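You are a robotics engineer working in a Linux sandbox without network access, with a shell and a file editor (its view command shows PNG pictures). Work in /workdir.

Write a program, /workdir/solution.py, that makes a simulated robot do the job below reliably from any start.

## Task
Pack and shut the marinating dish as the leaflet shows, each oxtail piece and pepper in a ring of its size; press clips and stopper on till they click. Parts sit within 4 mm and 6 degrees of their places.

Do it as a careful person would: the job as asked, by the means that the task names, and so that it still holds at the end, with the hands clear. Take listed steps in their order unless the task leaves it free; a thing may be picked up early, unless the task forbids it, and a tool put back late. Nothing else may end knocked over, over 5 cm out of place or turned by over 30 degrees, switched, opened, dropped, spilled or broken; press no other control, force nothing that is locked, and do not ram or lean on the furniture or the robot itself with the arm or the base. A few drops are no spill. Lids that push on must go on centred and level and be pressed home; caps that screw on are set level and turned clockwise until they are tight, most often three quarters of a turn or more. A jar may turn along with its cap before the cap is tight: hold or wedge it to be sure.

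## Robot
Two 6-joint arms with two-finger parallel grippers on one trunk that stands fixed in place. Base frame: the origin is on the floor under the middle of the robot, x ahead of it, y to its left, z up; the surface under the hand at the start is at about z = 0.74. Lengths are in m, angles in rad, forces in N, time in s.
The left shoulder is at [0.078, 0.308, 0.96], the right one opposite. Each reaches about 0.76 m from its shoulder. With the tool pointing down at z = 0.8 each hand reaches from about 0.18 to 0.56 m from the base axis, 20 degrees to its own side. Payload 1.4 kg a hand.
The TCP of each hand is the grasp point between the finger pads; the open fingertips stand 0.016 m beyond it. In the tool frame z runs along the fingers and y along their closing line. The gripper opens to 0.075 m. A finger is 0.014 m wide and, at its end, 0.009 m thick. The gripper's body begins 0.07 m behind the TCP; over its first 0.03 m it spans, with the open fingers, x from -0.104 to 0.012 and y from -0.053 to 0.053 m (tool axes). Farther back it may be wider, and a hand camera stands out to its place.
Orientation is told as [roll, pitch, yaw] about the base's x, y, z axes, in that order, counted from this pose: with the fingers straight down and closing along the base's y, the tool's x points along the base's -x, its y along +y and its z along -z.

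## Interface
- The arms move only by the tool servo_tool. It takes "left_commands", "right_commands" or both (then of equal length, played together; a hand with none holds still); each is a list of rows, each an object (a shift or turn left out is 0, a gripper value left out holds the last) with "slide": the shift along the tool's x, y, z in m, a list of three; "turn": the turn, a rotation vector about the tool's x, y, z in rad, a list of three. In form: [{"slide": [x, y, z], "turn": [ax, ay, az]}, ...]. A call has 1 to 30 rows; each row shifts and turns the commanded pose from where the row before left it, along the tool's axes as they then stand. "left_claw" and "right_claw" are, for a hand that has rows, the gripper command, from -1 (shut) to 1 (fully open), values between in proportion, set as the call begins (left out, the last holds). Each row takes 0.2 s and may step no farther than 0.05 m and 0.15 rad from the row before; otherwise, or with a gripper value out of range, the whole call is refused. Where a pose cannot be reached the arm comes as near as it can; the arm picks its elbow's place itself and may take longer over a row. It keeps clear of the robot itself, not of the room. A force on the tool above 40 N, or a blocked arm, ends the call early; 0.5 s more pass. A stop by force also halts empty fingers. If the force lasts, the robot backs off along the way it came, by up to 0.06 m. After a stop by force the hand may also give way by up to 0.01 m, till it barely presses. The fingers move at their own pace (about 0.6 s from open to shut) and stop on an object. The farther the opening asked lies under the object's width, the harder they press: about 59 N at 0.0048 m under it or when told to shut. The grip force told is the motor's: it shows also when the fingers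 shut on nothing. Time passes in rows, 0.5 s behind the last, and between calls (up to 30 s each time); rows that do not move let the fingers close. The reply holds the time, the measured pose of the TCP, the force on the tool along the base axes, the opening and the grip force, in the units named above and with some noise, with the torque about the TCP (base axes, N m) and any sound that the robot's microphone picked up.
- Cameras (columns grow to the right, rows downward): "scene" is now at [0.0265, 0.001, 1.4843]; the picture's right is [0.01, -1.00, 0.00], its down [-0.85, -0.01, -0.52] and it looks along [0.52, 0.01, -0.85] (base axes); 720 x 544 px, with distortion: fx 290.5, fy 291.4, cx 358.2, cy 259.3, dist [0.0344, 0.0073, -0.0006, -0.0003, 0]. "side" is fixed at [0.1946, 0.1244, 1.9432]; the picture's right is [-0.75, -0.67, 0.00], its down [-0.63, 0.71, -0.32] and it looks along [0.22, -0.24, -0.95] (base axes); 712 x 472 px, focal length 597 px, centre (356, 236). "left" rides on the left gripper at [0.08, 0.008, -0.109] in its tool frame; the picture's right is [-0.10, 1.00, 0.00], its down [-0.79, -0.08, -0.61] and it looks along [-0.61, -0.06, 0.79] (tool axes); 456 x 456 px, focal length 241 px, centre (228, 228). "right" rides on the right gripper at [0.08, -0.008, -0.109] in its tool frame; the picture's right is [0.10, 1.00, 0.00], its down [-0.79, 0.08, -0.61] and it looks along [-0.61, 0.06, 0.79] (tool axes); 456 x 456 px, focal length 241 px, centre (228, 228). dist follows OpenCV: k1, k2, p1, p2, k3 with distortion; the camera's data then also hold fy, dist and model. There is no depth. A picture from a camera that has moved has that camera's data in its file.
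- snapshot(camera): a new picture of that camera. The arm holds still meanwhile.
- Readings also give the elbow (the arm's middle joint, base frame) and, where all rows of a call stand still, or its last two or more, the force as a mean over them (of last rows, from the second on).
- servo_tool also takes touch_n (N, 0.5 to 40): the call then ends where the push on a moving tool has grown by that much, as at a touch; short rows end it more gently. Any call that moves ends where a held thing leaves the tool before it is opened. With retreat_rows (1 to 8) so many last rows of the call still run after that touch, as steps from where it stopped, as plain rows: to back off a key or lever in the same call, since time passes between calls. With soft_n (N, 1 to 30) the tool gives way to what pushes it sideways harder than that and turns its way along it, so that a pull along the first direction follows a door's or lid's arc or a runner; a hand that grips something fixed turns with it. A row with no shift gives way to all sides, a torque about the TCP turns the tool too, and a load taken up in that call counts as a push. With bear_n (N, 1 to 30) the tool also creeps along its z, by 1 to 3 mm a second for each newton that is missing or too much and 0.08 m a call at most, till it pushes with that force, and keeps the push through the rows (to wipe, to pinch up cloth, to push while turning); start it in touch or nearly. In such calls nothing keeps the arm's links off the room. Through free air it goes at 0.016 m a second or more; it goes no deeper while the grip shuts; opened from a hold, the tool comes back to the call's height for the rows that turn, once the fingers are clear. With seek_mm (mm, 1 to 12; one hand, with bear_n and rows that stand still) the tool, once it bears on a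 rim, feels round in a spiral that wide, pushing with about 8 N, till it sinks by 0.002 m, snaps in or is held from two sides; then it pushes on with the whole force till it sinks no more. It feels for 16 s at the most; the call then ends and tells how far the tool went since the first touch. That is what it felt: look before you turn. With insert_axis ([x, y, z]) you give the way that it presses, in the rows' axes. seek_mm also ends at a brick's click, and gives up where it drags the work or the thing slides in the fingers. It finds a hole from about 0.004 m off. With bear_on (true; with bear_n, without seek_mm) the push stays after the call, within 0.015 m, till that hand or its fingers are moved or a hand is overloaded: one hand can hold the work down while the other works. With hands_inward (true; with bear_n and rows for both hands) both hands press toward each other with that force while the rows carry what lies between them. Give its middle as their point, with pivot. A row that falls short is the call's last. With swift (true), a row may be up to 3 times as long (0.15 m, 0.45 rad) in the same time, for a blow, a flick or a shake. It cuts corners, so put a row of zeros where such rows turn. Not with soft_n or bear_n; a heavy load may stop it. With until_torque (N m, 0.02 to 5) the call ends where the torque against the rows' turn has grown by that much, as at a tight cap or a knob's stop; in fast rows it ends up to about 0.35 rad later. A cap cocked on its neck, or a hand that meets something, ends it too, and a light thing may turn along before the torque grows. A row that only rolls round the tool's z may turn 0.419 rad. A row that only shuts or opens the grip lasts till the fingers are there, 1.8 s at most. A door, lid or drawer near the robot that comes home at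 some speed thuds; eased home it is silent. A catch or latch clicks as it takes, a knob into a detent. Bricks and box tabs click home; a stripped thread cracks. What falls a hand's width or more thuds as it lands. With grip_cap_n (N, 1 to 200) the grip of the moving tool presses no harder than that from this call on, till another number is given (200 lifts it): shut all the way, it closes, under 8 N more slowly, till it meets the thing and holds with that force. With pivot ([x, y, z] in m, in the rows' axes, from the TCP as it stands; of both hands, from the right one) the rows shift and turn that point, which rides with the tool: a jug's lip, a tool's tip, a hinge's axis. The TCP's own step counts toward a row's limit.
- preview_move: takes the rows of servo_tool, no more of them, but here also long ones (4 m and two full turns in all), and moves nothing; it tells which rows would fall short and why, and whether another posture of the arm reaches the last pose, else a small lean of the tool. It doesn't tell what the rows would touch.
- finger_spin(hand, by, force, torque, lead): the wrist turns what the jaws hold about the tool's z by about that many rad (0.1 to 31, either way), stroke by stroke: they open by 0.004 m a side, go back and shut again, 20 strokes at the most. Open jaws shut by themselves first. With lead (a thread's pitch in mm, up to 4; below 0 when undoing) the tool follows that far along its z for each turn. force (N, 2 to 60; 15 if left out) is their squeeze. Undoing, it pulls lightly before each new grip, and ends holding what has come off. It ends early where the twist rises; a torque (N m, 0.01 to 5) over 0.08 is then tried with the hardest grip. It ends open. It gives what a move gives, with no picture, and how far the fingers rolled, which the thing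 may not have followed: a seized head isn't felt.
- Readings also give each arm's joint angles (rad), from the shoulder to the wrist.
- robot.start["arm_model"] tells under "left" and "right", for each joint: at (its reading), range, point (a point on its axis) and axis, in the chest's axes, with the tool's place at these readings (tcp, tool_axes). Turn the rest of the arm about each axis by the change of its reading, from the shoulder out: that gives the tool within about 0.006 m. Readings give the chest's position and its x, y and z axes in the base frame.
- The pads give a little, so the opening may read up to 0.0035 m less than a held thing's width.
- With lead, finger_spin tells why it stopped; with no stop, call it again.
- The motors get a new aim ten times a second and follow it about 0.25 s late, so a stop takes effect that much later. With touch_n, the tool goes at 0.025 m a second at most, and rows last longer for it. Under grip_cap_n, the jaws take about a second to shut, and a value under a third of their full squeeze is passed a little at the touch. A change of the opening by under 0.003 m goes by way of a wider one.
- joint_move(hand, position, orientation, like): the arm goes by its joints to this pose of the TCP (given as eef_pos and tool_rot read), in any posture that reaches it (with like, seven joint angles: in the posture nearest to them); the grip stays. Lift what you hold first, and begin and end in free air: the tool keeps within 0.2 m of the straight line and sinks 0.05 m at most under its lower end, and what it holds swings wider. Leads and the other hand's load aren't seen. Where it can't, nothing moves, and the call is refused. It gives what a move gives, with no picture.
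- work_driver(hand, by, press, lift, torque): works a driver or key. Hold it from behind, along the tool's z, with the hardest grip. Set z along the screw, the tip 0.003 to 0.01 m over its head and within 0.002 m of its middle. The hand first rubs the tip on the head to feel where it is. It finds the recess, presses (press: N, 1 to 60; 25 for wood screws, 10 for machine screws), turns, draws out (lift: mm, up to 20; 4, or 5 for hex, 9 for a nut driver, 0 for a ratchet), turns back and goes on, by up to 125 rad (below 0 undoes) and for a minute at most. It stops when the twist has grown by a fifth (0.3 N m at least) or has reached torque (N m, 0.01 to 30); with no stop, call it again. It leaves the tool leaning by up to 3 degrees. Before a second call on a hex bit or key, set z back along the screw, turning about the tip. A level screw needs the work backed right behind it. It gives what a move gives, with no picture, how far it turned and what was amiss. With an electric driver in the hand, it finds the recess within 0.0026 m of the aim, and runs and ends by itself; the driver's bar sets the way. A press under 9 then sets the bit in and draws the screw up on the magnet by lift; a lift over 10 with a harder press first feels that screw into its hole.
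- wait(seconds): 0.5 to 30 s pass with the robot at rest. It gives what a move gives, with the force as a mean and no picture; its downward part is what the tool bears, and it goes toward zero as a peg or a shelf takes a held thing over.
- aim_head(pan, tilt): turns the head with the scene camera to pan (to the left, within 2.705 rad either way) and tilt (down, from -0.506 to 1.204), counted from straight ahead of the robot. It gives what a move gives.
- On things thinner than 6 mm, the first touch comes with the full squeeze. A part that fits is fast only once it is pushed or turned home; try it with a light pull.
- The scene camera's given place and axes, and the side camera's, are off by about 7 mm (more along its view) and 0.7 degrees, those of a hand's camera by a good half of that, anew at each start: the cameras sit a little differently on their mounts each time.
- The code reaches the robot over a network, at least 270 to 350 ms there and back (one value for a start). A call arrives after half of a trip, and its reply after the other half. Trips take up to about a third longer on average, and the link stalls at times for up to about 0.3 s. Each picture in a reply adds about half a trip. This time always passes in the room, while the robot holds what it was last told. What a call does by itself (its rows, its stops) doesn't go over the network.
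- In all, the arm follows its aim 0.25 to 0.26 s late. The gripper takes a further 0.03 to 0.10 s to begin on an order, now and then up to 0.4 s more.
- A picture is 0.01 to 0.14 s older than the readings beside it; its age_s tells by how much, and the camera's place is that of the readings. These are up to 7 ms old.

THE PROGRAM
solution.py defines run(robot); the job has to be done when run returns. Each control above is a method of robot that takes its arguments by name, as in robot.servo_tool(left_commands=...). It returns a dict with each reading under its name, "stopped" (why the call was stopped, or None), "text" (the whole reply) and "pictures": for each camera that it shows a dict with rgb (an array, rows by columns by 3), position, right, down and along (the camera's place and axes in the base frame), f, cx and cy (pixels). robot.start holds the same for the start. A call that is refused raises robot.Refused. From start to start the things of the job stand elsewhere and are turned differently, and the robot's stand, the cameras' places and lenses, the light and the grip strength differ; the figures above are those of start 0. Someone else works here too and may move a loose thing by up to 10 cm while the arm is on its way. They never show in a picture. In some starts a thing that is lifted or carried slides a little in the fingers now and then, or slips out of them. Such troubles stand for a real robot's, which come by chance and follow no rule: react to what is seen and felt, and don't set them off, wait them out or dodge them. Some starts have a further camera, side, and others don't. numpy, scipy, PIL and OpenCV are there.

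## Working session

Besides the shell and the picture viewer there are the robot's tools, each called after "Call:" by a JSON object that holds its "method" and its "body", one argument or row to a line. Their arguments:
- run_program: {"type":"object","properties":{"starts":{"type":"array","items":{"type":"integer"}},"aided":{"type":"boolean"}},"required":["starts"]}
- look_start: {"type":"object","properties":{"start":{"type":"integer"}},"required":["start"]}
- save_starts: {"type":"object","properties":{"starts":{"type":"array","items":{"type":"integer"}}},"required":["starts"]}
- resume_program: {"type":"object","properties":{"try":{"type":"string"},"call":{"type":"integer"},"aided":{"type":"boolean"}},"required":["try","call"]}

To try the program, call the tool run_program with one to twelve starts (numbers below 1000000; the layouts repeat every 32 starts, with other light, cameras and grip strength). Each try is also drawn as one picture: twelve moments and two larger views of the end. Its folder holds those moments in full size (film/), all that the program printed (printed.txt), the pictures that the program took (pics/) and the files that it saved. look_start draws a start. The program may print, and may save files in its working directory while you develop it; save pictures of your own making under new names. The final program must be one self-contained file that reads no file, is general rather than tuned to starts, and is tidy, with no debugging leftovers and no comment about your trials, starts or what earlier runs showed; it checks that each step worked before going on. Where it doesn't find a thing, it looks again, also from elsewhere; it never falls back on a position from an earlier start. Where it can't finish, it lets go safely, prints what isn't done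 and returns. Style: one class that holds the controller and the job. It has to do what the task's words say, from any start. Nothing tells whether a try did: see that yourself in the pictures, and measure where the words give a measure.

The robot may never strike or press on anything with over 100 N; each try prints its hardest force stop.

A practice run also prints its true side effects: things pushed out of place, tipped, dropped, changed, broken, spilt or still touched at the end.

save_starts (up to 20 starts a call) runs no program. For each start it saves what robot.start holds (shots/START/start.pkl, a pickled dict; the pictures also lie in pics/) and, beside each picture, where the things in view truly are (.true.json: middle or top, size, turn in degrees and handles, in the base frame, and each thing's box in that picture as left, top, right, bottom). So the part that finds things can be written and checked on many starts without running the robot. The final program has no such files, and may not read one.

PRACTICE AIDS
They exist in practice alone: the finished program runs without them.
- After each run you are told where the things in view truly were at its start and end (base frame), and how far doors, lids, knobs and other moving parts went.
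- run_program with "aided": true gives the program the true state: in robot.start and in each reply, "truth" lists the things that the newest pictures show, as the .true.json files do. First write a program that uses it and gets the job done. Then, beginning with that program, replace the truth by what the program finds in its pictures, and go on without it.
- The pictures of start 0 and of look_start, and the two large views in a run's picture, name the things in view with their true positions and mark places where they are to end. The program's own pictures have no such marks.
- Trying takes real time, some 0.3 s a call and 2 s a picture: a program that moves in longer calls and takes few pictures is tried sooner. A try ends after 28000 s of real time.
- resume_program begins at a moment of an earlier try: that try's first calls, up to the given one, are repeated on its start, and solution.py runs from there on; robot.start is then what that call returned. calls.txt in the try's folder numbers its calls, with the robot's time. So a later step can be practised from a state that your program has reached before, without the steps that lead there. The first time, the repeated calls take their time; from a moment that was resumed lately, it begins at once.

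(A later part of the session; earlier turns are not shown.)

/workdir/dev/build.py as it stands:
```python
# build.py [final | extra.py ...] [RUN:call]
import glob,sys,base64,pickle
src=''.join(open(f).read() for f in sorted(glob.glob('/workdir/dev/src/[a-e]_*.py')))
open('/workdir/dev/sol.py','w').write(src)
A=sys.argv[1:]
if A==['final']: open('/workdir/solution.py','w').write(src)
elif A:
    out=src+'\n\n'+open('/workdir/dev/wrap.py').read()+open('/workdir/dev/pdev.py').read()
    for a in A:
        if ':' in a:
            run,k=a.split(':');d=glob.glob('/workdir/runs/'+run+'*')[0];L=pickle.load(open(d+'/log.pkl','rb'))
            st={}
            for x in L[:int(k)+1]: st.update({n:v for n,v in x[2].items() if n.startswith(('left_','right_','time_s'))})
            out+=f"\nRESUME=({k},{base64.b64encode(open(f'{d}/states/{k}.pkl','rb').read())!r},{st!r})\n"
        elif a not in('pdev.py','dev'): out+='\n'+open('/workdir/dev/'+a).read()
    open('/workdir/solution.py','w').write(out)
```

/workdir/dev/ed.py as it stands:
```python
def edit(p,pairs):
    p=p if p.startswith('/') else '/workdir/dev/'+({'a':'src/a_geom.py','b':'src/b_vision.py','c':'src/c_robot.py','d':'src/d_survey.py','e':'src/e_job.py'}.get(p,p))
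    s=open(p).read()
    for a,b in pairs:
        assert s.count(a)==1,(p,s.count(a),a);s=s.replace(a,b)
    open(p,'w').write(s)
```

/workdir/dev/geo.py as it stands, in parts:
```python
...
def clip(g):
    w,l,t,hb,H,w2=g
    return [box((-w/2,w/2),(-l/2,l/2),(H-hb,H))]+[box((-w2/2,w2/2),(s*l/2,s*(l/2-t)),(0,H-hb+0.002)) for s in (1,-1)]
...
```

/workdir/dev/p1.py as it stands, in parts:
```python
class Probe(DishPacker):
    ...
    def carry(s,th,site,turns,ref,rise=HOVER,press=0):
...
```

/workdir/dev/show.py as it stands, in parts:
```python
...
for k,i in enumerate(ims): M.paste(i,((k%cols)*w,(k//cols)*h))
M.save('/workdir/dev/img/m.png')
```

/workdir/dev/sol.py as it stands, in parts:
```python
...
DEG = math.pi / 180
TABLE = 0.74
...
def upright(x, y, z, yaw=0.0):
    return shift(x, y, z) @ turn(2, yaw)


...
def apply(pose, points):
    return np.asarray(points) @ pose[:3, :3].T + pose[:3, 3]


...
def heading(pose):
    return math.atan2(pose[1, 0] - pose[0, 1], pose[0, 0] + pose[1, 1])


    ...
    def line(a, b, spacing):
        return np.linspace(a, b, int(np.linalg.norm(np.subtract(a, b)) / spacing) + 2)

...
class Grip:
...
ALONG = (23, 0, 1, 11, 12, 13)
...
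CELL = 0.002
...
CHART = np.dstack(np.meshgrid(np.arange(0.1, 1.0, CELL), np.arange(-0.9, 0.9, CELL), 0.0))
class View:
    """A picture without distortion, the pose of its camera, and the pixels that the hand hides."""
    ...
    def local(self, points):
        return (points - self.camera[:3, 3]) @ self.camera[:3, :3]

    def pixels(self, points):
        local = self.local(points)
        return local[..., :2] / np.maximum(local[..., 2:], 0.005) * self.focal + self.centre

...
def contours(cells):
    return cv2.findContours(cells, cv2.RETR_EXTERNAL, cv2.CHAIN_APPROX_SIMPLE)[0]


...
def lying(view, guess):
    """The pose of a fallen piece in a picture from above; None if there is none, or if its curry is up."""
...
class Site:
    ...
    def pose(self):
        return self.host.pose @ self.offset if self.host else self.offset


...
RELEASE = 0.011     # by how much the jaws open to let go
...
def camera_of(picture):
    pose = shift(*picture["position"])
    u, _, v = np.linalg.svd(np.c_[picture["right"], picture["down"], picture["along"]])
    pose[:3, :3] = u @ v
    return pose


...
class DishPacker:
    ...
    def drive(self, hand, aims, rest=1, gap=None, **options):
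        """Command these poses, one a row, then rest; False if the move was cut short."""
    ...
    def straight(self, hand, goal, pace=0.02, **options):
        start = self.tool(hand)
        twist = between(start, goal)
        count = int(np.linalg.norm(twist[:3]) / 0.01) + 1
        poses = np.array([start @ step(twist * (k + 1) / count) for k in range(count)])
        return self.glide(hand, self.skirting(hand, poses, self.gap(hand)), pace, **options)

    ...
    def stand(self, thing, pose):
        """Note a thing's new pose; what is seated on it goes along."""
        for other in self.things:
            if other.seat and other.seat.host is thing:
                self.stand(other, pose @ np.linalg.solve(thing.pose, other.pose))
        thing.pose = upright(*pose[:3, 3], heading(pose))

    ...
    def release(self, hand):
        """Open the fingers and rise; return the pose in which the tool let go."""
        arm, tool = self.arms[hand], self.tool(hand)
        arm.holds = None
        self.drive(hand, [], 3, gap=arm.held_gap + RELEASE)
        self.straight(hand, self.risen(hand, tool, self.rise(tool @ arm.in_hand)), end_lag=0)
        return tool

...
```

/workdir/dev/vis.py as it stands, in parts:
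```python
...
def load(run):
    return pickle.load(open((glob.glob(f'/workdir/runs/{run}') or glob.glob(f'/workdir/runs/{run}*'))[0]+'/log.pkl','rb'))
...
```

```bash
cd /workdir/dev; python build.py >/dev/null; cat > /tmp/fv2.py <<'E'
exec(open('sol.py').read());exec(open('wrap.py').read())
import pickle,glob,sys
data=[]
for d in sum((sorted(glob.glob('/workdir/runs/'+g)) for g in sys.argv[1:]),[]):
    L=pickle.load(open(d+'/log.pkl','rb'));last=None
    for k,(n,kw,r) in enumerate(L):
        for cam,p in (r.get('pictures') or {}).items():
            for t in r.get('truth') or []:
                if 'oxtail' in t['name'] and t['tilt']>20 and t['centre'][2]>.7 and k:
                    key=(cam,tuple(t['centre']))
                    if key==last: continue
                    last=key;im=cv2.imdecode(p['rgb'],1);C=kw.get('camera_pose') if cam!='scene' else camera_of(p)
                    v=View(dict(p,rgb=im),C);c=v.pixels(np.array(t['centre']));s=int(0.06*v.focal/v.local(np.array(t['centre']))[2])
                    if s<5 or not(0<c[0]<im.shape[1] and 0<c[1]<im.shape[0]): continue
                    data.append((d[-3:],k,cam,dict(p,rgb=im),C,t))
pickle.dump(data,open('fallen.pkl','wb'))
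for x in data: print(x[:3],x[5])
E
PYTHONPATH=.:$PYTHONPATH python /tmp/fv2.py '052*' '050_start133' | cut -c1-260
```

```text
('161', 54, 'scene') {'name': 'small curried oxtail piece', 'centre': [0.357, 0.289, 0.756], 'size': [0.039, 0.043, 0.035], 'yaw': -16.0, 'tilt': 80, 'foot_top_z': [0.726, 0.786]}
('161', 59, 'left') {'name': 'small curried oxtail piece', 'centre': [0.357, 0.289, 0.756], 'size': [0.039, 0.043, 0.035], 'yaw': -16.0, 'tilt': 80, 'foot_top_z': [0.726, 0.786]}
('161', 68, 'scene') {'name': 'small curried oxtail piece', 'centre': [0.355, 0.312, 0.756], 'size': [0.039, 0.043, 0.035], 'yaw': -35.0, 'tilt': 95, 'foot_top_z': [0.73, 0.781]}
('161', 72, 'left') {'name': 'small curried oxtail piece', 'centre': [0.355, 0.312, 0.756], 'size': [0.039, 0.043, 0.035], 'yaw': -35.0, 'tilt': 95, 'foot_top_z': [0.73, 0.781]}
('161', 81, 'scene') {'name': 'small curried oxtail piece', 'centre': [0.351, 0.329, 0.756], 'size': [0.039, 0.043, 0.035], 'yaw': -19.0, 'tilt': 95, 'foot_top_z': [0.73, 0.781]}
('163', 46, 'scene') {'name': 'large curried oxtail piece', 'centre': [0.446, 0.386, 0.761], 'size': [0.047, 0.056, 0.035], 'yaw': 56.0, 'tilt': 91, 'foot_top_z': [0.729, 0.792]}
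('163', 50, 'left') {'name': 'large curried oxtail piece', 'centre': [0.446, 0.386, 0.761], 'size': [0.047, 0.056, 0.035], 'yaw': 56.0, 'tilt': 91, 'foot_top_z': [0.729, 0.792]}
('165', 43, 'scene') {'name': 'large curried oxtail piece', 'centre': [0.35, 0.438, 0.766], 'size': [0.047, 0.056, 0.035], 'yaw': 92.0, 'tilt': 93, 'foot_top_z': [0.732, 0.8]}
('165', 47, 'left') {'name': 'large curried oxtail piece', 'centre': [0.35, 0.438, 0.766], 'size': [0.047, 0.056, 0.035], 'yaw': 92.0, 'tilt': 93, 'foot_top_z': [0.732, 0.8]}
('165', 92, 'scene') {'name': 'small curried oxtail piece', 'centre': [0.404, 0.434, 0.757], 'size': [0.039, 0.043, 0.035], 'yaw': -132.0, 'tilt': 90, 'foot_top_z': [0.736, 0.779]}
('165', 96, 'left') {'name': 'small curried oxtail piece', 'centre': [0.404, 0.434, 0.757], 'size': [0.039, 0.043, 0.035], 'yaw': -132.0, 'tilt': 90, 'foot_top_z': [0.736, 0.779]}
('165', 118, 'scene') {'name': 'small curried oxtail piece', 'centre': [0.319, 0.441, 0.757], 'size': [0.039, 0.043, 0.035], 'yaw': 95.0, 'tilt': 89, 'foot_top_z': [0.736, 0.778]}
('165', 121, 'left') {'name': 'small curried oxtail piece', 'centre': [0.319, 0.441, 0.757], 'size': [0.039, 0.043, 0.035], 'yaw': 95.0, 'tilt': 89, 'foot_top_z': [0.736, 0.778]}
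('165', 146, 'scene') {'name': 'small curried oxtail piece', 'centre': [0.313, 0.438, 0.757], 'size': [0.039, 0.043, 0.035], 'yaw': -20.0, 'tilt': 174, 'foot_top_z': [0.736, 0.777]}
('165', 149, 'left') {'name': 'small curried oxtail piece', 'centre': [0.313, 0.438, 0.757], 'size': [0.039, 0.043, 0.035], 'yaw': -20.0, 'tilt': 174, 'foot_top_z': [0.736, 0.777]}
('133', 222, 'scene') {'name': 'large curried oxtail piece', 'centre': [0.311, 0.247, 0.768], 'size': [0.047, 0.056, 0.035], 'yaw': -158.0, 'tilt': 87, 'foot_top_z': [0.733, 0.802]}
('133', 226, 'scene') {'name': 'large curried oxtail piece', 'centre': [0.311, 0.247, 0.768], 'size': [0.047, 0.056, 0.035], 'yaw': -158.0, 'tilt': 87, 'foot_top_z': [0.733, 0.802]}
('133', 235, 'left') {'name': 'large curried oxtail piece', 'centre': [0.311, 0.247, 0.768], 'size': [0.047, 0.056, 0.035], 'yaw': -158.0, 'tilt': 87, 'foot_top_z': [0.733, 0.802]}
('133', 320, 'scene') {'name': 'large curried oxtail piece', 'centre': [0.311, 0.247, 0.768], 'size': [0.047, 0.056, 0.035], 'yaw': -158.0, 'tilt': 87, 'foot_top_z': [0.733, 0.802]}
('133', 329, 'left') {'name': 'large curried oxtail piece', 'centre': [0.311, 0.247, 0.768], 'size': [0.047, 0.056, 0.035], 'yaw': -158.0, 'tilt': 87, 'foot_top_z': [0.733, 0.802]}
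('133', 384, 'scene') {'name': 'large curried oxtail piece', 'centre': [0.311, 0.247, 0.768], 'size': [0.047, 0.056, 0.035], 'yaw': -158.0, 'tilt': 87, 'foot_top_z': [0.733, 0.802]}
('133', 393, 'left') {'name': 'large curried oxtail piece', 'centre': [0.311, 0.247, 0.768], 'size': [0.047, 0.056, 0.035], 'yaw': -158.0, 'tilt': 87, 'foot_top_z': [0.733, 0.802]}
('133', 421, 'scene') {'name': 'large curried oxtail piece', 'centre': [0.311, 0.247, 0.768], 'size': [0.047, 0.056, 0.035], 'yaw': -158.0, 'tilt': 87, 'foot_top_z': [0.733, 0.802]}
('133', 423, 'left') {'name': 'large curried oxtail piece', 'centre': [0.311, 0.247, 0.768], 'size': [0.047, 0.056, 0.035], 'yaw': -158.0, 'tilt': 87, 'foot_top_z': [0.733, 0.802]}
('133', 433, 'scene') {'name': 'large curried oxtail piece', 'centre': [0.311, 0.247, 0.768], 'size': [0.047, 0.056, 0.035], 'yaw': -158.0, 'tilt': 87, 'foot_top_z': [0.733, 0.802]}
('133', 443, 'left') {'name': 'large curried oxtail piece', 'centre': [0.311, 0.247, 0.768], 'size': [0.047, 0.056, 0.035], 'yaw': -158.0, 'tilt': 87, 'foot_top_z': [0.733, 0.802]}
('133', 471, 'scene') {'name': 'large curried oxtail piece', 'centre': [0.311, 0.247, 0.768], 'size': [0.047, 0.056, 0.035], 'yaw': -158.0, 'tilt': 87, 'foot_top_z': [0.733, 0.802]}
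('133', 473, 'left') {'name': 'large curried oxtail piece', 'centre': [0.311, 0.247, 0.768], 'size': [0.047, 0.056, 0.035], 'yaw': -158.0, 'tilt': 87, 'foot_top_z': [0.733, 0.802]}
('133', 493, 'scene') {'name': 'large curried oxtail piece', 'centre': [0.311, 0.247, 0.768], 'size': [0.047, 0.056, 0.035], 'yaw': -158.0, 'tilt': 87, 'foot_top_z': [0.733, 0.802]}
('133', 502, 'left') {'name': 'large curried oxtail piece', 'centre': [0.311, 0.247, 0.768], 'size': [0.047, 0.056, 0.035], 'yaw': -158.0, 'tilt': 87, 'foot_top_z': [0.733, 0.802]}
('133', 532, 'right') {'name': 'large curried oxtail piece', 'centre': [0.311, 0.247, 0.768], 'size': [0.047, 0.056, 0.035], 'yaw': -158.0, 'tilt': 87, 'foot_top_z': [0.733, 0.802]}
('133', 562, 'scene') {'name': 'large curried oxtail piece', 'centre': [0.311, 0.247, 0.768], 'size': [0.047, 0.056, 0.035], 'yaw': -158.0, 'tilt': 87, 'foot_top_z': [0.733, 0.802]}
('133', 571, 'left') {'name': 'large curried oxtail piece', 'centre': [0.311, 0.247, 0.768], 'size': [0.047, 0.056, 0.035], 'yaw': -158.0, 'tilt': 87, 'foot_top_z': [0.733, 0.802]}
('133', 599, 'scene') {'name': 'large curried oxtail piece', 'centre': [0.311, 0.247, 0.768], 'size': [0.047, 0.056, 0.035], 'yaw': -158.0, 'tilt': 87, 'foot_top_z': [0.733, 0.802]}
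('133', 609, 'left') {'name': 'large curried oxtail piece', 'centre': [0.311, 0.247, 0.768], 'size': [0.047, 0.056, 0.035], 'yaw': -158.0, 'tilt': 87, 'foot_top_z': [0.733, 0.802]}
('133', 637, 'scene') {'name': 'large curried oxtail piece', 'centre': [0.311, 0.247, 0.768], 'size': [0.047, 0.056, 0.035], 'yaw': -158.0, 'tilt': 87, 'foot_top_z': [0.733, 0.802]}
('133', 647, 'left') {'name': 'large curried oxtail piece', 'centre': [0.311, 0.247, 0.768], 'size': [0.047, 0.056, 0.035], 'yaw': -158.0, 'tilt': 87, 'foot_top_z': [0.733, 0.802]}
('133', 675, 'scene') {'name': 'large curried oxtail piece', 'centre': [0.311, 0.247, 0.768], 'size': [0.047, 0.056, 0.035], 'yaw': -158.0, 'tilt': 87, 'foot_top_z': [0.733, 0.802]}
('133', 685, 'left') {'name': 'large curried oxtail piece', 'centre': [0.311, 0.247, 0.768], 'size': [0.047, 0.056, 0.035], 'yaw': -158.0, 'tilt': 87, 'foot_top_z': [0.733, 0.802]}
('133', 713, 'scene') {'name': 'large curried oxtail piece', 'centre': [0.311, 0.247, 0.768], 'size': [0.047, 0.056, 0.035], 'yaw': -158.0, 'tilt': 87, 'foot_top_z': [0.733, 0.802]}
('133', 723, 'left') {'name': 'large curried oxtail piece', 'centre': [0.311, 0.247, 0.768], 'size': [0.047, 0.056, 0.035], 'yaw': -158.0, 'tilt': 87, 'foot_top_z': [0.733, 0.802]}
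('133', 752, 'scene') {'name': 'large curried oxtail piece', 'centre': [0.311, 0.247, 0.768], 'size': [0.047, 0.056, 0.035], 'yaw': -158.0, 'tilt': 87, 'foot_top_z': [0.733, 0.802]}
('133', 762, 'left') {'name': 'large curried oxtail piece', 'centre': [0.311, 0.247, 0.768], 'size': [0.047, 0.056, 0.035], 'yaw': -158.0, 'tilt': 87, 'foot_top_z': [0.733, 0.802]}
('133', 790, 'scene') {'name': 'large curried oxtail piece', 'centre': [0.311, 0.247, 0.768], 'size': [0.047, 0.056, 0.035], 'yaw': -158.0, 'tilt': 87, 'foot_top_z': [0.733, 0.802]}
('133', 800, 'left') {'name': 'large curried oxtail piece', 'centre': [0.311, 0.247, 0.768], 'size': [0.047, 0.056, 0.035], 'yaw': -158.0, 'tilt': 87, 'foot_top_z': [0.733, 0.802]}
('133', 828, 'scene') {'name': 'large curried oxtail piece', 'centre': [0.311, 0.247, 0.768], 'size': [0.047, 0.056, 0.035], 'yaw': -158.0, 'tilt': 87, 'foot_top_z': [0.733, 0.802]}
('133', 838, 'left') {'name': 'large curried oxtail piece', 'centre': [0.311, 0.247, 0.768], 'size': [0.047, 0.056, 0.035], 'yaw': -158.0, 'tilt': 87, 'foot_top_z': [0.733, 0.802]}
('133', 866, 'scene') {'name': 'large curried oxtail piece', 'centre': [0.311, 0.247, 0.768], 'size': [0.047, 0.056, 0.035], 'yaw': -158.0, 'tilt': 87, 'foot_top_z': [0.733, 0.802]}
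('133', 876, 'left') {'name': 'large curried oxtail piece', 'centre': [0.311, 0.247, 0.768], 'size': [0.047, 0.056, 0.035], 'yaw': -158.0, 'tilt': 87, 'foot_top_z': [0.733, 0.802]}
('133', 904, 'scene') {'name': 'large curried oxtail piece', 'centre': [0.311, 0.247, 0.768], 'size': [0.047, 0.056, 0.035], 'yaw': -158.0, 'tilt': 87, 'foot_top_z': [0.733, 0.802]}
('133', 914, 'left') {'name': 'large curried oxtail piece', 'centre': [0.311, 0.247, 0.768], 'size': [0.047, 0.056, 0.035], 'yaw': -158.0, 'tilt': 87, 'foot_top_z': [0.733, 0.802]}
('133', 942, 'scene') {'name': 'large curried oxtail piece', 'centre': [0.311, 0.247, 0.768], 'size': [0.047, 0.056, 0.035], 'yaw': -158.0, 'tilt': 87, 'foot_top_z': [0.733, 0.802]}
('133', 952, 'left') {'name': 'large curried oxtail piece', 'centre': [0.311, 0.247, 0.768], 'size': [0.047, 0.056, 0.035], 'yaw': -158.0, 'tilt': 87, 'foot_top_z': [0.733, 0.802]}
('133', 981, 'scene') {'name': 'large curried oxtail piece', 'centre': [0.311, 0.247, 0.768], 'size': [0.047, 0.056, 0.035], 'yaw': -158.0, 'tilt': 87, 'foot_top_z': [0.733, 0.802]}
('133', 991, 'left') {'name': 'large curried oxtail piece', 'centre': [0.311, 0.247, 0.768], 'size': [0.047, 0.056, 0.035], 'yaw': -158.0, 'tilt': 87, 'foot_top_z': [0.733, 0.802]}
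```

```bash
cd /workdir/dev; cat > /tmp/fv3.py <<'E'
exec(open('sol.py').read())
import pickle
D=[x for x in pickle.load(open('fallen.pkl','rb')) if x[2]!='scene' and (x[0]!='133' or x[1] in(235,329,423,532,571))]
tiles=[]
for d,k,cam,p,C,t in D:
    v=View(p,C);c=v.pixels(np.array(t['centre']));s=int(0.06*v.focal/v.local(np.array(t['centre']))[2])
    r,g,b=v.hues
    wood=np.median(v.smooth[(r-b>0.45)&(g>b)],0)
    L=np.log(v.smooth/wood)
    rg=L[...,0]-L[...,1];bg=L[...,2]-L[...,1]
    print(d,k,wood.round())
    f=lambda a:cv2.resize(cv2.getRectSubPix(a,(2*s,2*s),tuple(c)),(150,150),interpolation=cv2.INTER_CUBIC)
    cm=lambda a:cv2.applyColorMap(np.clip(128+a*255,0,255).astype(np.uint8),cv2.COLORMAP_JET)[...,::-1].copy()
    crop=np.vstack([f(v.rgb),f(cm(rg)),f(cm(bg)),f(cm(L[...,1]/2))]).copy();cv2.putText(crop,f'{d}:{k}',(3,15),0,.5,(255,255,255));tiles.append(crop[...,::-1])
cv2.imwrite('img/m.png',np.hstack(tiles))
E
PYTHONPATH=.:$PYTHONPATH python /tmp/fv3.py
```

```text
161 59 [144. 103.  71.]
161 72 [164. 118.  85.]
163 50 [166. 118.  80.]
165 47 [171. 126.  90.]
165 96 [160. 117.  83.]
165 121 [159. 118.  84.]
165 149 [160. 117.  86.]
133 235 [189. 134.  93.]
133 329 [195. 139.  96.]
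133 423 [173. 124.  86.]
133 532 [179. 131.  94.]
133 571 [173. 124.  85.]
```

View /workdir/dev/img/m.png

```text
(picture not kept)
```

```bash
cd /workdir/dev; cat > /tmp/fv3.py <<'E'
exec(open('sol.py').read())
import pickle,sys
sc=sys.argv[1]=='s'
D=[x for x in pickle.load(open('fallen.pkl','rb')) if (x[2]=='scene')==sc and (x[0]!='133' or x[1] in(222,423,532))]
tiles=[]
for d,k,cam,p,C,t in D:
    v=View(p,C);c=v.pixels(np.array(t['centre']));s=int(0.06*v.focal/v.local(np.array(t['centre']))[2])
    r,g,b=v.hues
    wood=np.median(v.smooth[(r-b>0.45)&(g>b)],0)
    L=np.log(v.smooth/wood)
    rg=L[...,0]-L[...,1];bg=L[...,2]-L[...,1]
    m=(np.dstack([(rg+bg>.15)&(rg>-.22)&(bg>.12),(bg<-.1)&(rg>-.2),b*0])*255).astype(np.uint8)
    f=lambda a:cv2.resize(cv2.getRectSubPix(a,(2*s,2*s),tuple(c)),(170,170),interpolation=cv2.INTER_CUBIC)
    cm=lambda a:cv2.applyColorMap(np.clip(128+a*255,0,255).astype(np.uint8),cv2.COLORMAP_JET)[...,::-1].copy()
    crop=np.vstack([f(v.rgb),f(cm(rg+bg)),f(m)]).copy();cv2.putText(crop,f'{d}:{k}',(3,15),0,.5,(255,255,255));tiles.append(crop[...,::-1])
cv2.imwrite('img/m%s.png'%sys.argv[1],np.hstack(tiles))
E
PYTHONPATH=.:$PYTHONPATH python /tmp/fv3.py s; PYTHONPATH=.:$PYTHONPATH python /tmp/fv3.py h; python -c "
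import cv2,numpy as np
a,b=cv2.imread('img/mh.png'),cv2.imread('img/ms.png');w=max(a.shape[1],b.shape[1])
p=lambda x:np.pad(x,((0,0),(0,w-x.shape[1]),(0,0)))
cv2.imwrite('img/m.png',np.vstack([p(a),p(b)]))"
```

```text
(no output)
```

View /workdir/dev/img/m.png

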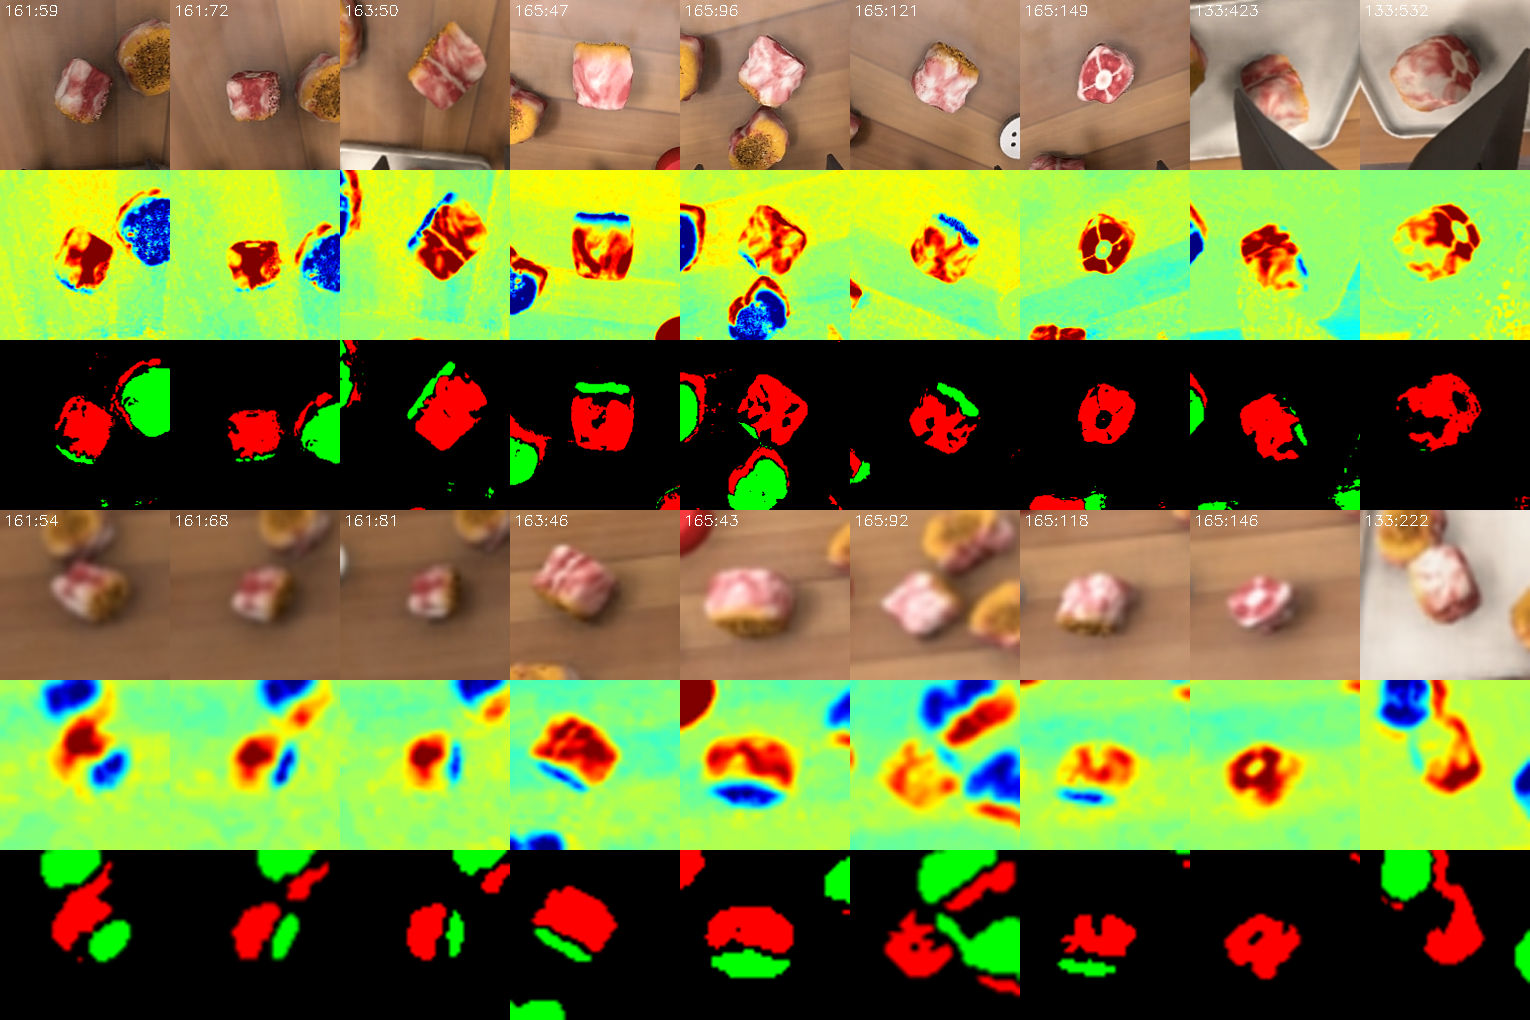

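```bash
cd /workdir/dev; grep -n "RELEASE =\|^HOVER\|^CLEAR" src/*.py; sed -n 60,136p src/b_vision.py; sed -n 1,150p src/e_job.py
```

```text
src/c_robot.py:93:HOVER = 0.045
src/c_robot.py:94:RELEASE = 0.011     # by how much the jaws open to let go
src/c_robot.py:95:CLEAR = 0.001       # a thing is let go this far over its ground: in touch, it would be pushed aside
    name: str
    layers: list            # (colour, least step of that colour at an edge, convex solids that show it)
    bulk: list              # (x, y, half x, half y, low, high, corner radius) of the room it takes
    patch: tuple = None     # (colour, its height, its length, its width) as seen from above
    grips: tuple = ()
    turns: tuple = (0, 12)  # turns that leave it as well placed, in 24ths
    swing: float = 6 * DEG  # how far its heading may be off in the head's picture
    force: float = 200.0
    holes: np.ndarray = None


ANY = tuple(range(24))
ALONG = (23, 0, 1, 11, 12, 13)
FLOOR, RIM, PLATE, LID_UNDER, LID_TOP, KNOB_TOP = 6, 60, 7, 8, 12, 34
PEPPER_RINGS, SMALL_RINGS, LARGE_RINGS = [(36, 0), (-36, 0)], [(0, 44), (0, -44)], fourfold(76, 38)
TABS = fourfold(139.5, 38)

DISH = Kind(
    "dish",
    [("glass", 0.06, [np.vstack([lathe((7, 1.5), (7, RIM), x=x, y=y) for x, y in fourfold(118, 75)])]
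      + [box(x, y, 15, 13.5, 54, RIM) for x, y in fourfold(138, 38)])],
    [(a * 124, 0, 3, 82, 0, RIM, 0) for a in (1, -1)] + [(0, a * 81, 125, 3, 0, RIM, 0) for a in (1, -1)]
    + [(x, y, 14, 14, 0, RIM, 0) for x, y in TABS])
RACK = Kind(
    "rack",
    [("teal", 0.12, [box(0, 0, 117.5, 74.5, PLATE - 3, PLATE), box(0, 0, 12, 5, PLATE, 42)]
      + [lathe((radius, PLATE), (radius, PLATE + 8), x=x, y=y)
         for radius, rings in ((28, SMALL_RINGS), (34.5, LARGE_RINGS)) for x, y in rings])],
    [(0, 0, 117.5, 74.5, 0, PLATE + 8, 0), (0, 0, 12, 5, 0, 42, 0)], ("teal", PLATE, 237, 152),
    with_makeshifts(Grip((0, 12), 10, 31), 24, (15, 30)) + with_makeshifts(Grip((6, 18), 24, 31, 0.3), 10, (15, 30))
    + (Grip((0, 12), 10, 37, 1.5),),
    holes=np.array([(x + r * math.cos(k * 60 * DEG), y + r * math.sin(k * 60 * DEG), PLATE - 0.2)
                    for x, y in SMALL_RINGS + LARGE_RINGS for k, r in enumerate([13] * 6 + [0])]
                   + [(x, y, PLATE - 0.2) for x, y in PEPPER_RINGS]) * MM)
RING_WALLS = ("shade", 0.12, [lathe((radius, PLATE - 0.5), (radius - 0.6, PLATE + 4.5), x=x, y=y) for radius, rings
                              in ((17.3, PEPPER_RINGS), (27.4, SMALL_RINGS), (33.7, LARGE_RINGS)) for x, y in rings])
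LID = Kind(
    "lid",
    [("teal", 0.10, [lathe((20, LID_TOP), (20, KNOB_TOP))]
      + [box(x + a * 11, y, 1.5, 11.5, LID_TOP, LID_TOP + 3) for x, y in TABS for a in (1, -1)]),
     ("teal", 0.04, [box(a * 117.5, 0, 2, 68, 1, LID_UNDER) for a in (1, -1)]
      + [box(0, a * 74.5, 111, 2, 1, LID_UNDER) for a in (1, -1)]),
     ("glass", 0.03, [box(0, 0, 125, 82, LID_UNDER, LID_TOP)]
      + [box(x, y, 15, 14, LID_UNDER, LID_TOP) for x, y in fourfold(138, 38)])],
    [(0, 0, 125, 82, 0, LID_TOP, 0), (0, 0, 20, 20, 0, KNOB_TOP, 20)] + [(x, y, 14, 14, 0, 15, 0) for x, y in TABS],
    ("teal", 23, 52, 40), (Grip(ANY, 40, 24),))
TRAY = Kind(
    "tray", [("glass", 0.08, [np.vstack([lathe((4, 0), (15, 12), (15, 14), x=x, y=y) for x, y in fourfold(104, 61)])])],
    [(a * 115, 0, 4, 76, 0, 17, 0) for a in (1, -1)] + [(0, a * 72, 119, 4, 0, 17, 0) for a in (1, -1)],
    ("white", 10, 238, 152))
PEPPER = Kind(
    "pepper", [("orange", 0.15, [lathe((8, 0), (12.5, 9), (15, 21), (12, 27), (6, 29))])],
    [(0, 0, 15.5, 15.5, 0, 32, 15.5)], ("orange", 16, 33, 28), (Grip(ANY, 31, 19),), ANY, 0.0, 20)
SMALL = Kind(
    "small oxtail",
    [("curry", 0.1, [crown((18.0, 19.2, 19.8, 14.9, 14.0, 15.1, 19.9, 18.5, 22.3, 17.9, 18.4, 20.4),
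                           (29, 29.5, 33.5, 31.5, 28, 29.5, 29.5, 35, 31.5, 28.5, 32.5, 34.5), 35.4, 4.7)])],
    [(0, 0, 21.5, 19.5, 0, 35, 18)], ("curry", 32, 38, 34),
    (Grip(ANY, 43, 25), Grip(ANY, 43, 25, 0.4, beyond=-3)), ANY, 15 * DEG, 25)
LARGE = Kind(
    "large oxtail",
    [("curry", 0.1, [crown((24.6, 25.3, 20.5, 21.6, 23.4, 24.0, 26.6, 26.3, 16.2, 17.4, 23.9, 25.4),
                           (32, 28.5, 29.5, 30, 32.5, 31, 31.5, 32, 33, 34, 32.5, 33.5), 33.3, 1.9, half)
                     for half in (range(9), (8, 9, 10, 11, 0, 2))])],
    [(0, 0, 28, 23.5, 0, 35, 23)], ("curry", 32, 52, 41),
    (Grip(ALONG, 48, 25), Grip(ANY, 55, 25, 0.7)), ANY, 15 * DEG, 25)
CLIP = Kind(
    "clip",
    [("blue", 0.2, [box(0, 0, 18.2, 7.1, 16.3, 22.8)] + [box(a * 16.8, 0, 1.4, 7.1, 0.8, 22.8) for a in (1, -1)])],
    [(0, 0, 18.5, 8, 0, 23, 0)], ("blue", 16, 41, 21),
    with_makeshifts(Grip((6, 18), 37, 17), 16, (12, 21, 29), (-12, 12))
    + with_makeshifts(Grip((0, 12), 16, 17, 0.5), 37, (13, 26, 40), (-12, 12), (7,)),
    swing=24 * DEG)
STOPPER = Kind(
    "stopper", [("red", 0.15, [lathe((11, 12.5), (11, 25)), lathe((5.5, 0), (5.5, 12.5))])],
    [(0, 0, 11, 11, 0, 25, 11)], ("red", 18, 26, 21), (Grip(ANY, 22, 22),), ANY, 0.0)
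FALLEN = Kind(      # on its side, with its x toward the curried face, or upside down
    # ------------------------------------------------------------ planning a carry

    def rise(self, pose):
        """How far a thing must be lifted from this pose before it can be moved sideways."""
        return max(HOVER, TABLE + RIM * MM + 0.02 - pose[2, 3]) if self.in_dish(pose) else HOVER

    def options(self, thing, pose, makeshifts=False):
        """For each hand and grip, the cost of each turn (rows) and tilt (columns) of the hand at that pose."""
        tables = {}
        for hand in SIDE:
            for grip in (grip for grip in thing.kind.grips if makeshifts or not grip.plain):
                poses = pose @ grip.tool(YAWS[:, None], TILTS[None])
                cost = self.strain(hand, poses) + self.strain(hand, shift(z=self.rise(pose)) @ poses, 0.6)
                cost = (cost + grip.cost) / 2 + (TILTS / (25 * DEG)) ** 2
                cost += 2.5 * self.shunning(hand, poses) + 6 * self.blindness(hand, poses)
                cost += 2 * self.screened(shift(z=HOVER) @ poses @ MOUNT[hand], pose[:3, 3] + (0, 0, 0.015))
                cost[~np.isin(ANY, grip.turns if grip.plain else ANY)] = np.inf
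                reached = np.isfinite(cost)
                if reached.any():
                    gap, way = (grip.width + grip.spare) * MM, [poses[reached]]
                    if pose[0, 3] < 0.2:        # under the beam's edge, the way down is slanted
                        way += [self.skirting(hand, shift(z=k * HOVER / 3) @ way[0], gap) for k in range(4)]
                    room = np.min([self.room(hand, stage, gap, [thing], enough=0.02) for stage in way], 0) - MM
                    cost[reached] += np.where(room < 0, np.inf, 4 * np.exp(-np.abs(room) / 0.004))
                    tables[hand, grip] = cost
        return tables

    def seatings(self, thing, seat):
        """The options at a seat: the flatter the camera looks past a small thing, the less it sees of the seat."""
        slant = 0 if thing.kind in FLAT else 2 * (np.maximum(34 * DEG + TILTS, 0) / (52 * DEG)) ** 6
        slant = (TILTS / (25 * DEG)) ** 2 if thing.kind is RACK else slant
        return {key: cost + slant for key, cost in self.options(thing, seat.pose()).items()}

    def carries(self, thing, site, taking, leaving, turns=(0,)):
        """The cheapest carry for each turn of the thing at its source (rows) and on the site (columns)."""
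        best = np.full((len(turns), 24), Carry(np.inf))
        for hand, grip in (key for key in taking if (key[0], key[1].plain or key[1]) in leaving):
            facing = np.array(grip.turns)
            source = taking[hand, grip][(facing + np.array(turns)[:, None]) % 24]
            goal = leaving[hand, grip.plain or grip][(facing + np.arange(24)[:, None]) % 24]
            cost = (source[:, None] + goal[None]).reshape(len(turns), 24, -1)
            for row, col in np.argwhere(np.isfinite(cost.min(-1))):
                least, (i, j) = cost[row, col].min(), divmod(cost[row, col].argmin(), len(TILTS))
                if least < best[row, col].cost:
                    best[row, col] = Carry(least, thing, site, hand, grip, YAWS[facing[i]], TILTS[j], YAWS[col])
        return best

    def direct(self, thing, seat, taking):
        """The cheapest single carry to this seat; a thing that is nearly on it keeps its heading."""
        turns = list(thing.kind.turns)
        if self.nearly_on(thing, seat):
            turns = [min(turns, key=lambda k: abs(wrap(heading(seat.pose()) + YAWS[k] - heading(thing.pose))))]
        carries = self.carries(thing, seat, taking, self.seatings(thing, seat))
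        return min(carries[0, turns], key=lambda carry: carry.cost)

    @staticmethod
    def nearly_on(thing, seat):
        return seat.final and apart(thing.pose, seat.pose()) < 0.015

    def resting_places(self, view, thing, takers, leavers):
        """Free places between the hands, each with the turns in which the thing fits there."""
        rim = thing.hull() * (1, 1, 0)
        rim = rim * (1 + 0.012 / np.linalg.norm(rim, axis=1, keepdims=True))
        cells = np.rint((rim @ SPINS[:, :3, :3].transpose(0, 2, 1))[..., 1::-1] / CELL).astype(int)
        places = []
        for colour, height in (("wood", TABLE), ("white", TABLE + 0.004)):
            free = view.chart(colour, height)
            if colour == "wood":
                own = view.on_level(view.pixels(apply(thing.pose, thing.hull() * 1.1)), height)[:, :2] - CHART[0, 0, :2]
                cv2.fillConvexPoly(free, cv2.convexHull(np.rint(own / CELL).astype(np.int32)), 1)
                free &= CHART[..., 0] > table_edge(view, self.one(DISH).pose) + 0.008
            else:
                floors = [Block(tray.pose, np.array([0.108, 0.065, 1])) for tray in self.all(TRAY)]
                free &= np.any([floor.distance(CHART) < 0 for floor in floors], 0)
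            room = cv2.distanceTransform(cv2.medianBlur(free, 3), cv2.DIST_L2, 3) * CELL
            for row, col in np.argwhere(room[::8, ::8] > np.abs(rim[:, 1]).max() * 0.9) * 8:
                covered = np.clip(cells + (row, col), 0, np.array(room.shape) - 1)
                fits = (room[covered[..., 0], covered[..., 1]] > 0).all(1)
                if fits.any():
                    site = Site(None, shift(*CHART[row, col, :2], height))
                    places.append((site, fits, 2 * math.exp(-room[row, col] / 0.03)))
        if thing.kind is RACK:
            crosswise = np.abs(np.sin(YAWS)) > 0.85
            places += [(Site(self.one(DISH), shift(x, 0, RIM * MM)), crosswise, 0.5) for x in (-0.03, 0.0, 0.03)]

        def effort(place):
            reach = {hand: np.linalg.norm(place[0].pose()[:2, 3] - SHOULDER[hand][:2]) for hand in SIDE}
            return place[2] + sum(min(cost + ((reach[hand] - 0.36) / 0.17) ** 2 for hand, cost in hands)
                                  for hands in (takers, leavers))

        chosen = []
        for place in sorted(places, key=effort):
            if len(chosen) < 12 and all(place[0].host or apart(place[0].pose(), c[0].pose()) > 0.03 for c in chosen):
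                chosen.append(place)
        return chosen

    def relay(self, view, thing, seat):
        """The first of two carries that bring the thing to its seat, with the cost of both."""
        taking, leaving = self.options(thing, thing.pose, True), self.seatings(thing, seat)
        takers, leavers = ([(hand, cost.min()) for (hand, _), cost in tables.items() if np.isfinite(cost).any()]
                           for tables in (taking, leaving))
        best = Carry(np.inf)
        for site, fits, _ in self.resting_places(view, thing, takers, leavers) if takers and leavers else []:
            there = self.options(thing, site.pose())
            second = self.carries(thing, seat, there, leaving, ANY)
            for k, first in enumerate(self.carries(thing, site, taking, there)[0]):
                cost = first.cost + min(carry.cost for carry in second[k, list(thing.kind.turns)])
                if fits[k] and cost < best.cost:
                    best = replace(first, cost=cost)
        return best

    def dragging(self, handle, end):
        """The carry that slides the dish to this pose by the rack's tab or the lid's knob."""
        dish, taking = self.one(DISH), self.options(handle, handle.pose)
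        start, spin = dish.pose, math.pi * round(wrap(heading(handle.pose) - heading(dish.pose)) / math.pi)
        self.update(dish, end)
        leaving = self.options(handle, handle.pose)
        self.update(dish, start)
        return replace(self.carries(handle, handle.seat, taking, leaving)[0, 0], spin=spin, slide=end)

    def slide_for(self, thing, seats):
        """The slide of the dish that best frees a thing which is caught beside it."""
        def least(tables, default):
            return min([default] + [cost.min() for cost in tables.values()])

        dish, best = self.one(DISH), Carry(np.inf)
        handle = next((top for top in self.all(LID) + self.all(RACK) if top.seat), None)
        if handle is None or self.in_dish(thing.pose) or dish.distance(thing.pose) > 0.12:
            return best
        rim = np.vstack([np.linspace(box(*bulk[:6]), np.roll(box(*bulk[:6]), 2, 0), 12) for bulk in DISH.bulk])
        rim = rim.reshape(-1, 3) * (1, 1, 0) + (0, 0, 0.012)
        loose = [other for other in self.things if not other.seat and other is not dish]
        start, obstacles = dish.pose, self.leaflets + [block for other in loose for block in other.blocks()]
        for x, y, yaw in SLIDES:
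            end = start @ np.linalg.inv(self.slid) @ upright(x, y, 0, yaw)
            way = np.array([start @ step(between(start, end) * share) for share in np.linspace(0, 1, 5)])
            room = clearance(spread_over(way, rim), obstacles, 0.012)
            if room[1:].min() < min(0.008, room[0]) or end[0, 3] < start[0, 3] - 0.005 or apart(start, end) < 0.012:
                continue
            self.update(dish, end)
            cost = least(self.options(thing, thing.pose, True), np.inf)
            cost += abs(yaw) / (8 * DEG) + apart(start, end) / 0.025
            if cost < best.cost:
                cost += np.mean([least(self.options(thing, seat.pose()), 40.0) for seat in seats]) / 2
            self.update(dish, start)
            if cost < best.cost and cost + (drag := self.dragging(handle, end)).cost / 2 < best.cost:
                best = replace(drag, cost=cost + drag.cost / 2)
        return best

    def tumbling(self, view, piece):
```

```bash
cd /workdir/dev; cat > /tmp/e1.py <<'E'
from ed import edit
edit('b',[('''        tests = {"teal": (g - r - 0.3,''','''        redder, bluer = (np.log(self.smooth[..., k] / self.smooth[..., 1] * wood[1] / wood[k]) for k in (0, 2))
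        tests = {"teal": (g - r - 0.3,'''),
('''                 "meat": (r - 2 * g + b - 0.09, r - b - 0.12, 0.16 + b - g, g - 0.5),
                 "coat": (2 * g - r - b - 0.08, g - b - 0.2, r - g), "grey": (grey,),
''','''                 "meat": (redder + bluer - 0.15, redder + 0.22, bluer - 0.12, g - 0.5),
                 "coat": (-0.08 - bluer, redder + 0.2), "grey": (grey,),
'''),
('''    whole = cv2.morphologyEx((meat | coat) & near, cv2.MORPH_CLOSE, np.ones((5, 5)))
    hulls = [cv2.convexHull(contour) for contour in contours(whole)]
    whole = cv2.fillConvexPoly(0 * whole, max(hulls, key=cv2.contourArea), 1) > 0 if hulls else whole > 0
    if whole.sum() * CELL ** 2 < 0.025 ** 2 or curry[whole].mean() > 0.5:
        return None
    middle, yaws = CHART[whole].mean(0), np.arange(72) * 5 * DEG
    along = (CHART[whole & (coat > 0)] - middle)[:, :2] @ np.array([np.cos(yaws), np.sin(yaws)])
    yaw = yaws[(along.mean(0) - 2 * along.std(0)).argmax()] if len(along) > 5 else 0.0
    return upright(*middle[:2], guess[2, 3], yaw)
''','''    hulls = [cv2.convexHull(contour) for contour in contours(cv2.medianBlur(meat & near, 3))]
    if not hulls or cv2.contourArea(hull := max(hulls, key=cv2.contourArea)) * CELL ** 2 < 0.02 ** 2:
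        return None
    flank = cv2.fillConvexPoly(0 * meat, hull, 1)
    rim = coat & cv2.dilate(flank, cv2.getStructuringElement(cv2.MORPH_ELLIPSE, (11, 11)))
    if curry[flank > 0].mean() > 0.25:
        return None
    whole, yaws = CHART[flank | rim > 0][:, :2], np.arange(72) * 5 * DEG
    ways = np.array([np.cos(yaws), np.sin(yaws)])
    along = (CHART[rim > 0][:, :2] - whole.mean(0)) @ ways
    fits = along.mean(0) - 2 * along.std(0) - np.ptp(whole @ ways, axis=0) / 2 if len(along) > 5 else -yaws
    return upright(*whole.mean(0), guess[2, 3], yaws[fits.argmax()])
'''),
('''(Grip(ALONG + (6, 18), 46, 22, 0, 18),),''','''(Grip(ALONG + (6, 18), 43, 25, 0, 18),),''')])
edit('e',[('''    def release(self, hand):
''','''    def release(self, hand, spare=RELEASE):
'''),
('''        self.drive(hand, [], 3, gap=arm.held_gap + RELEASE)
        self.straight(hand, self.risen''','''        self.drive(hand, [], 3, gap=arm.held_gap + spare)
        self.straight(hand, self.risen'''),
('''        self.stand(piece, carry.site.pose())
        self.release(hand)
''','''        self.stand(piece, carry.site.pose())
        self.release(hand, max(gap - self.arms[hand].held_gap, RELEASE))
''')])
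E
PYTHONPATH=.:$PYTHONPATH python /tmp/e1.py; python build.py; cat > /tmp/fv4.py <<'E'
exec(open('sol.py').read())
import pickle,sys
D=[x for x in pickle.load(open('fallen.pkl','rb')) if x[2]!='scene' and (x[0]!='133' or x[1] in(222,423,532))]
tiles=[]
for d,k,cam,p,C,t in D:
    v=View(p,C);c=v.pixels(np.array(t['centre']));s=int(0.06*v.focal/v.local(np.array(t['centre']))[2])
    P=lying(v,upright(t['centre'][0]+.004,t['centre'][1]-.004,TABLE,0))
    im=v.rgb.copy()
    if P is not None:
        a,b=v.pixels(apply(P,[(0,0,.032),(.03,0,.032)]));cv2.line(im,tuple(a.round().astype(int)),tuple(b.round().astype(int)),(0,255,0),1);cv2.circle(im,tuple(a.round().astype(int)),2,(0,0,255),-1)
        print(d,k,((P[:2,3]-t['centre'][:2])*1000).round(1),round(heading(P)/DEG))
    f=lambda a:cv2.resize(cv2.getRectSubPix(a,(2*s,2*s),tuple(c)),(250,250),interpolation=cv2.INTER_CUBIC)
    crop=f(im).copy();cv2.putText(crop,f'{d}:{k}',(3,15),0,.5,(255,255,255));tiles.append(crop[...,::-1])
tiles+=[tiles[0]*0]*(-len(tiles)%6)
cv2.imwrite('img/m.png',np.vstack([np.hstack(tiles[i:i+6]) for i in range(0,len(tiles),6)]))
E
PYTHONPATH=.:$PYTHONPATH python /tmp/fv4.py
```

```text
161 59 [ 0.2 -0.3] -100
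161 72 [-1.5 -2.9] -105
163 50 [14.2 12.9] 155
165 47 [-3.5  5.2] 180
165 96 [-10.2   8.2] -55
165 121 [-6.4  3.4] 170
165 149 [-8.1  2.9] 0
133 423 [ 2.9 -2.1] 115
133 532 [11.1 -1.8] 0
```

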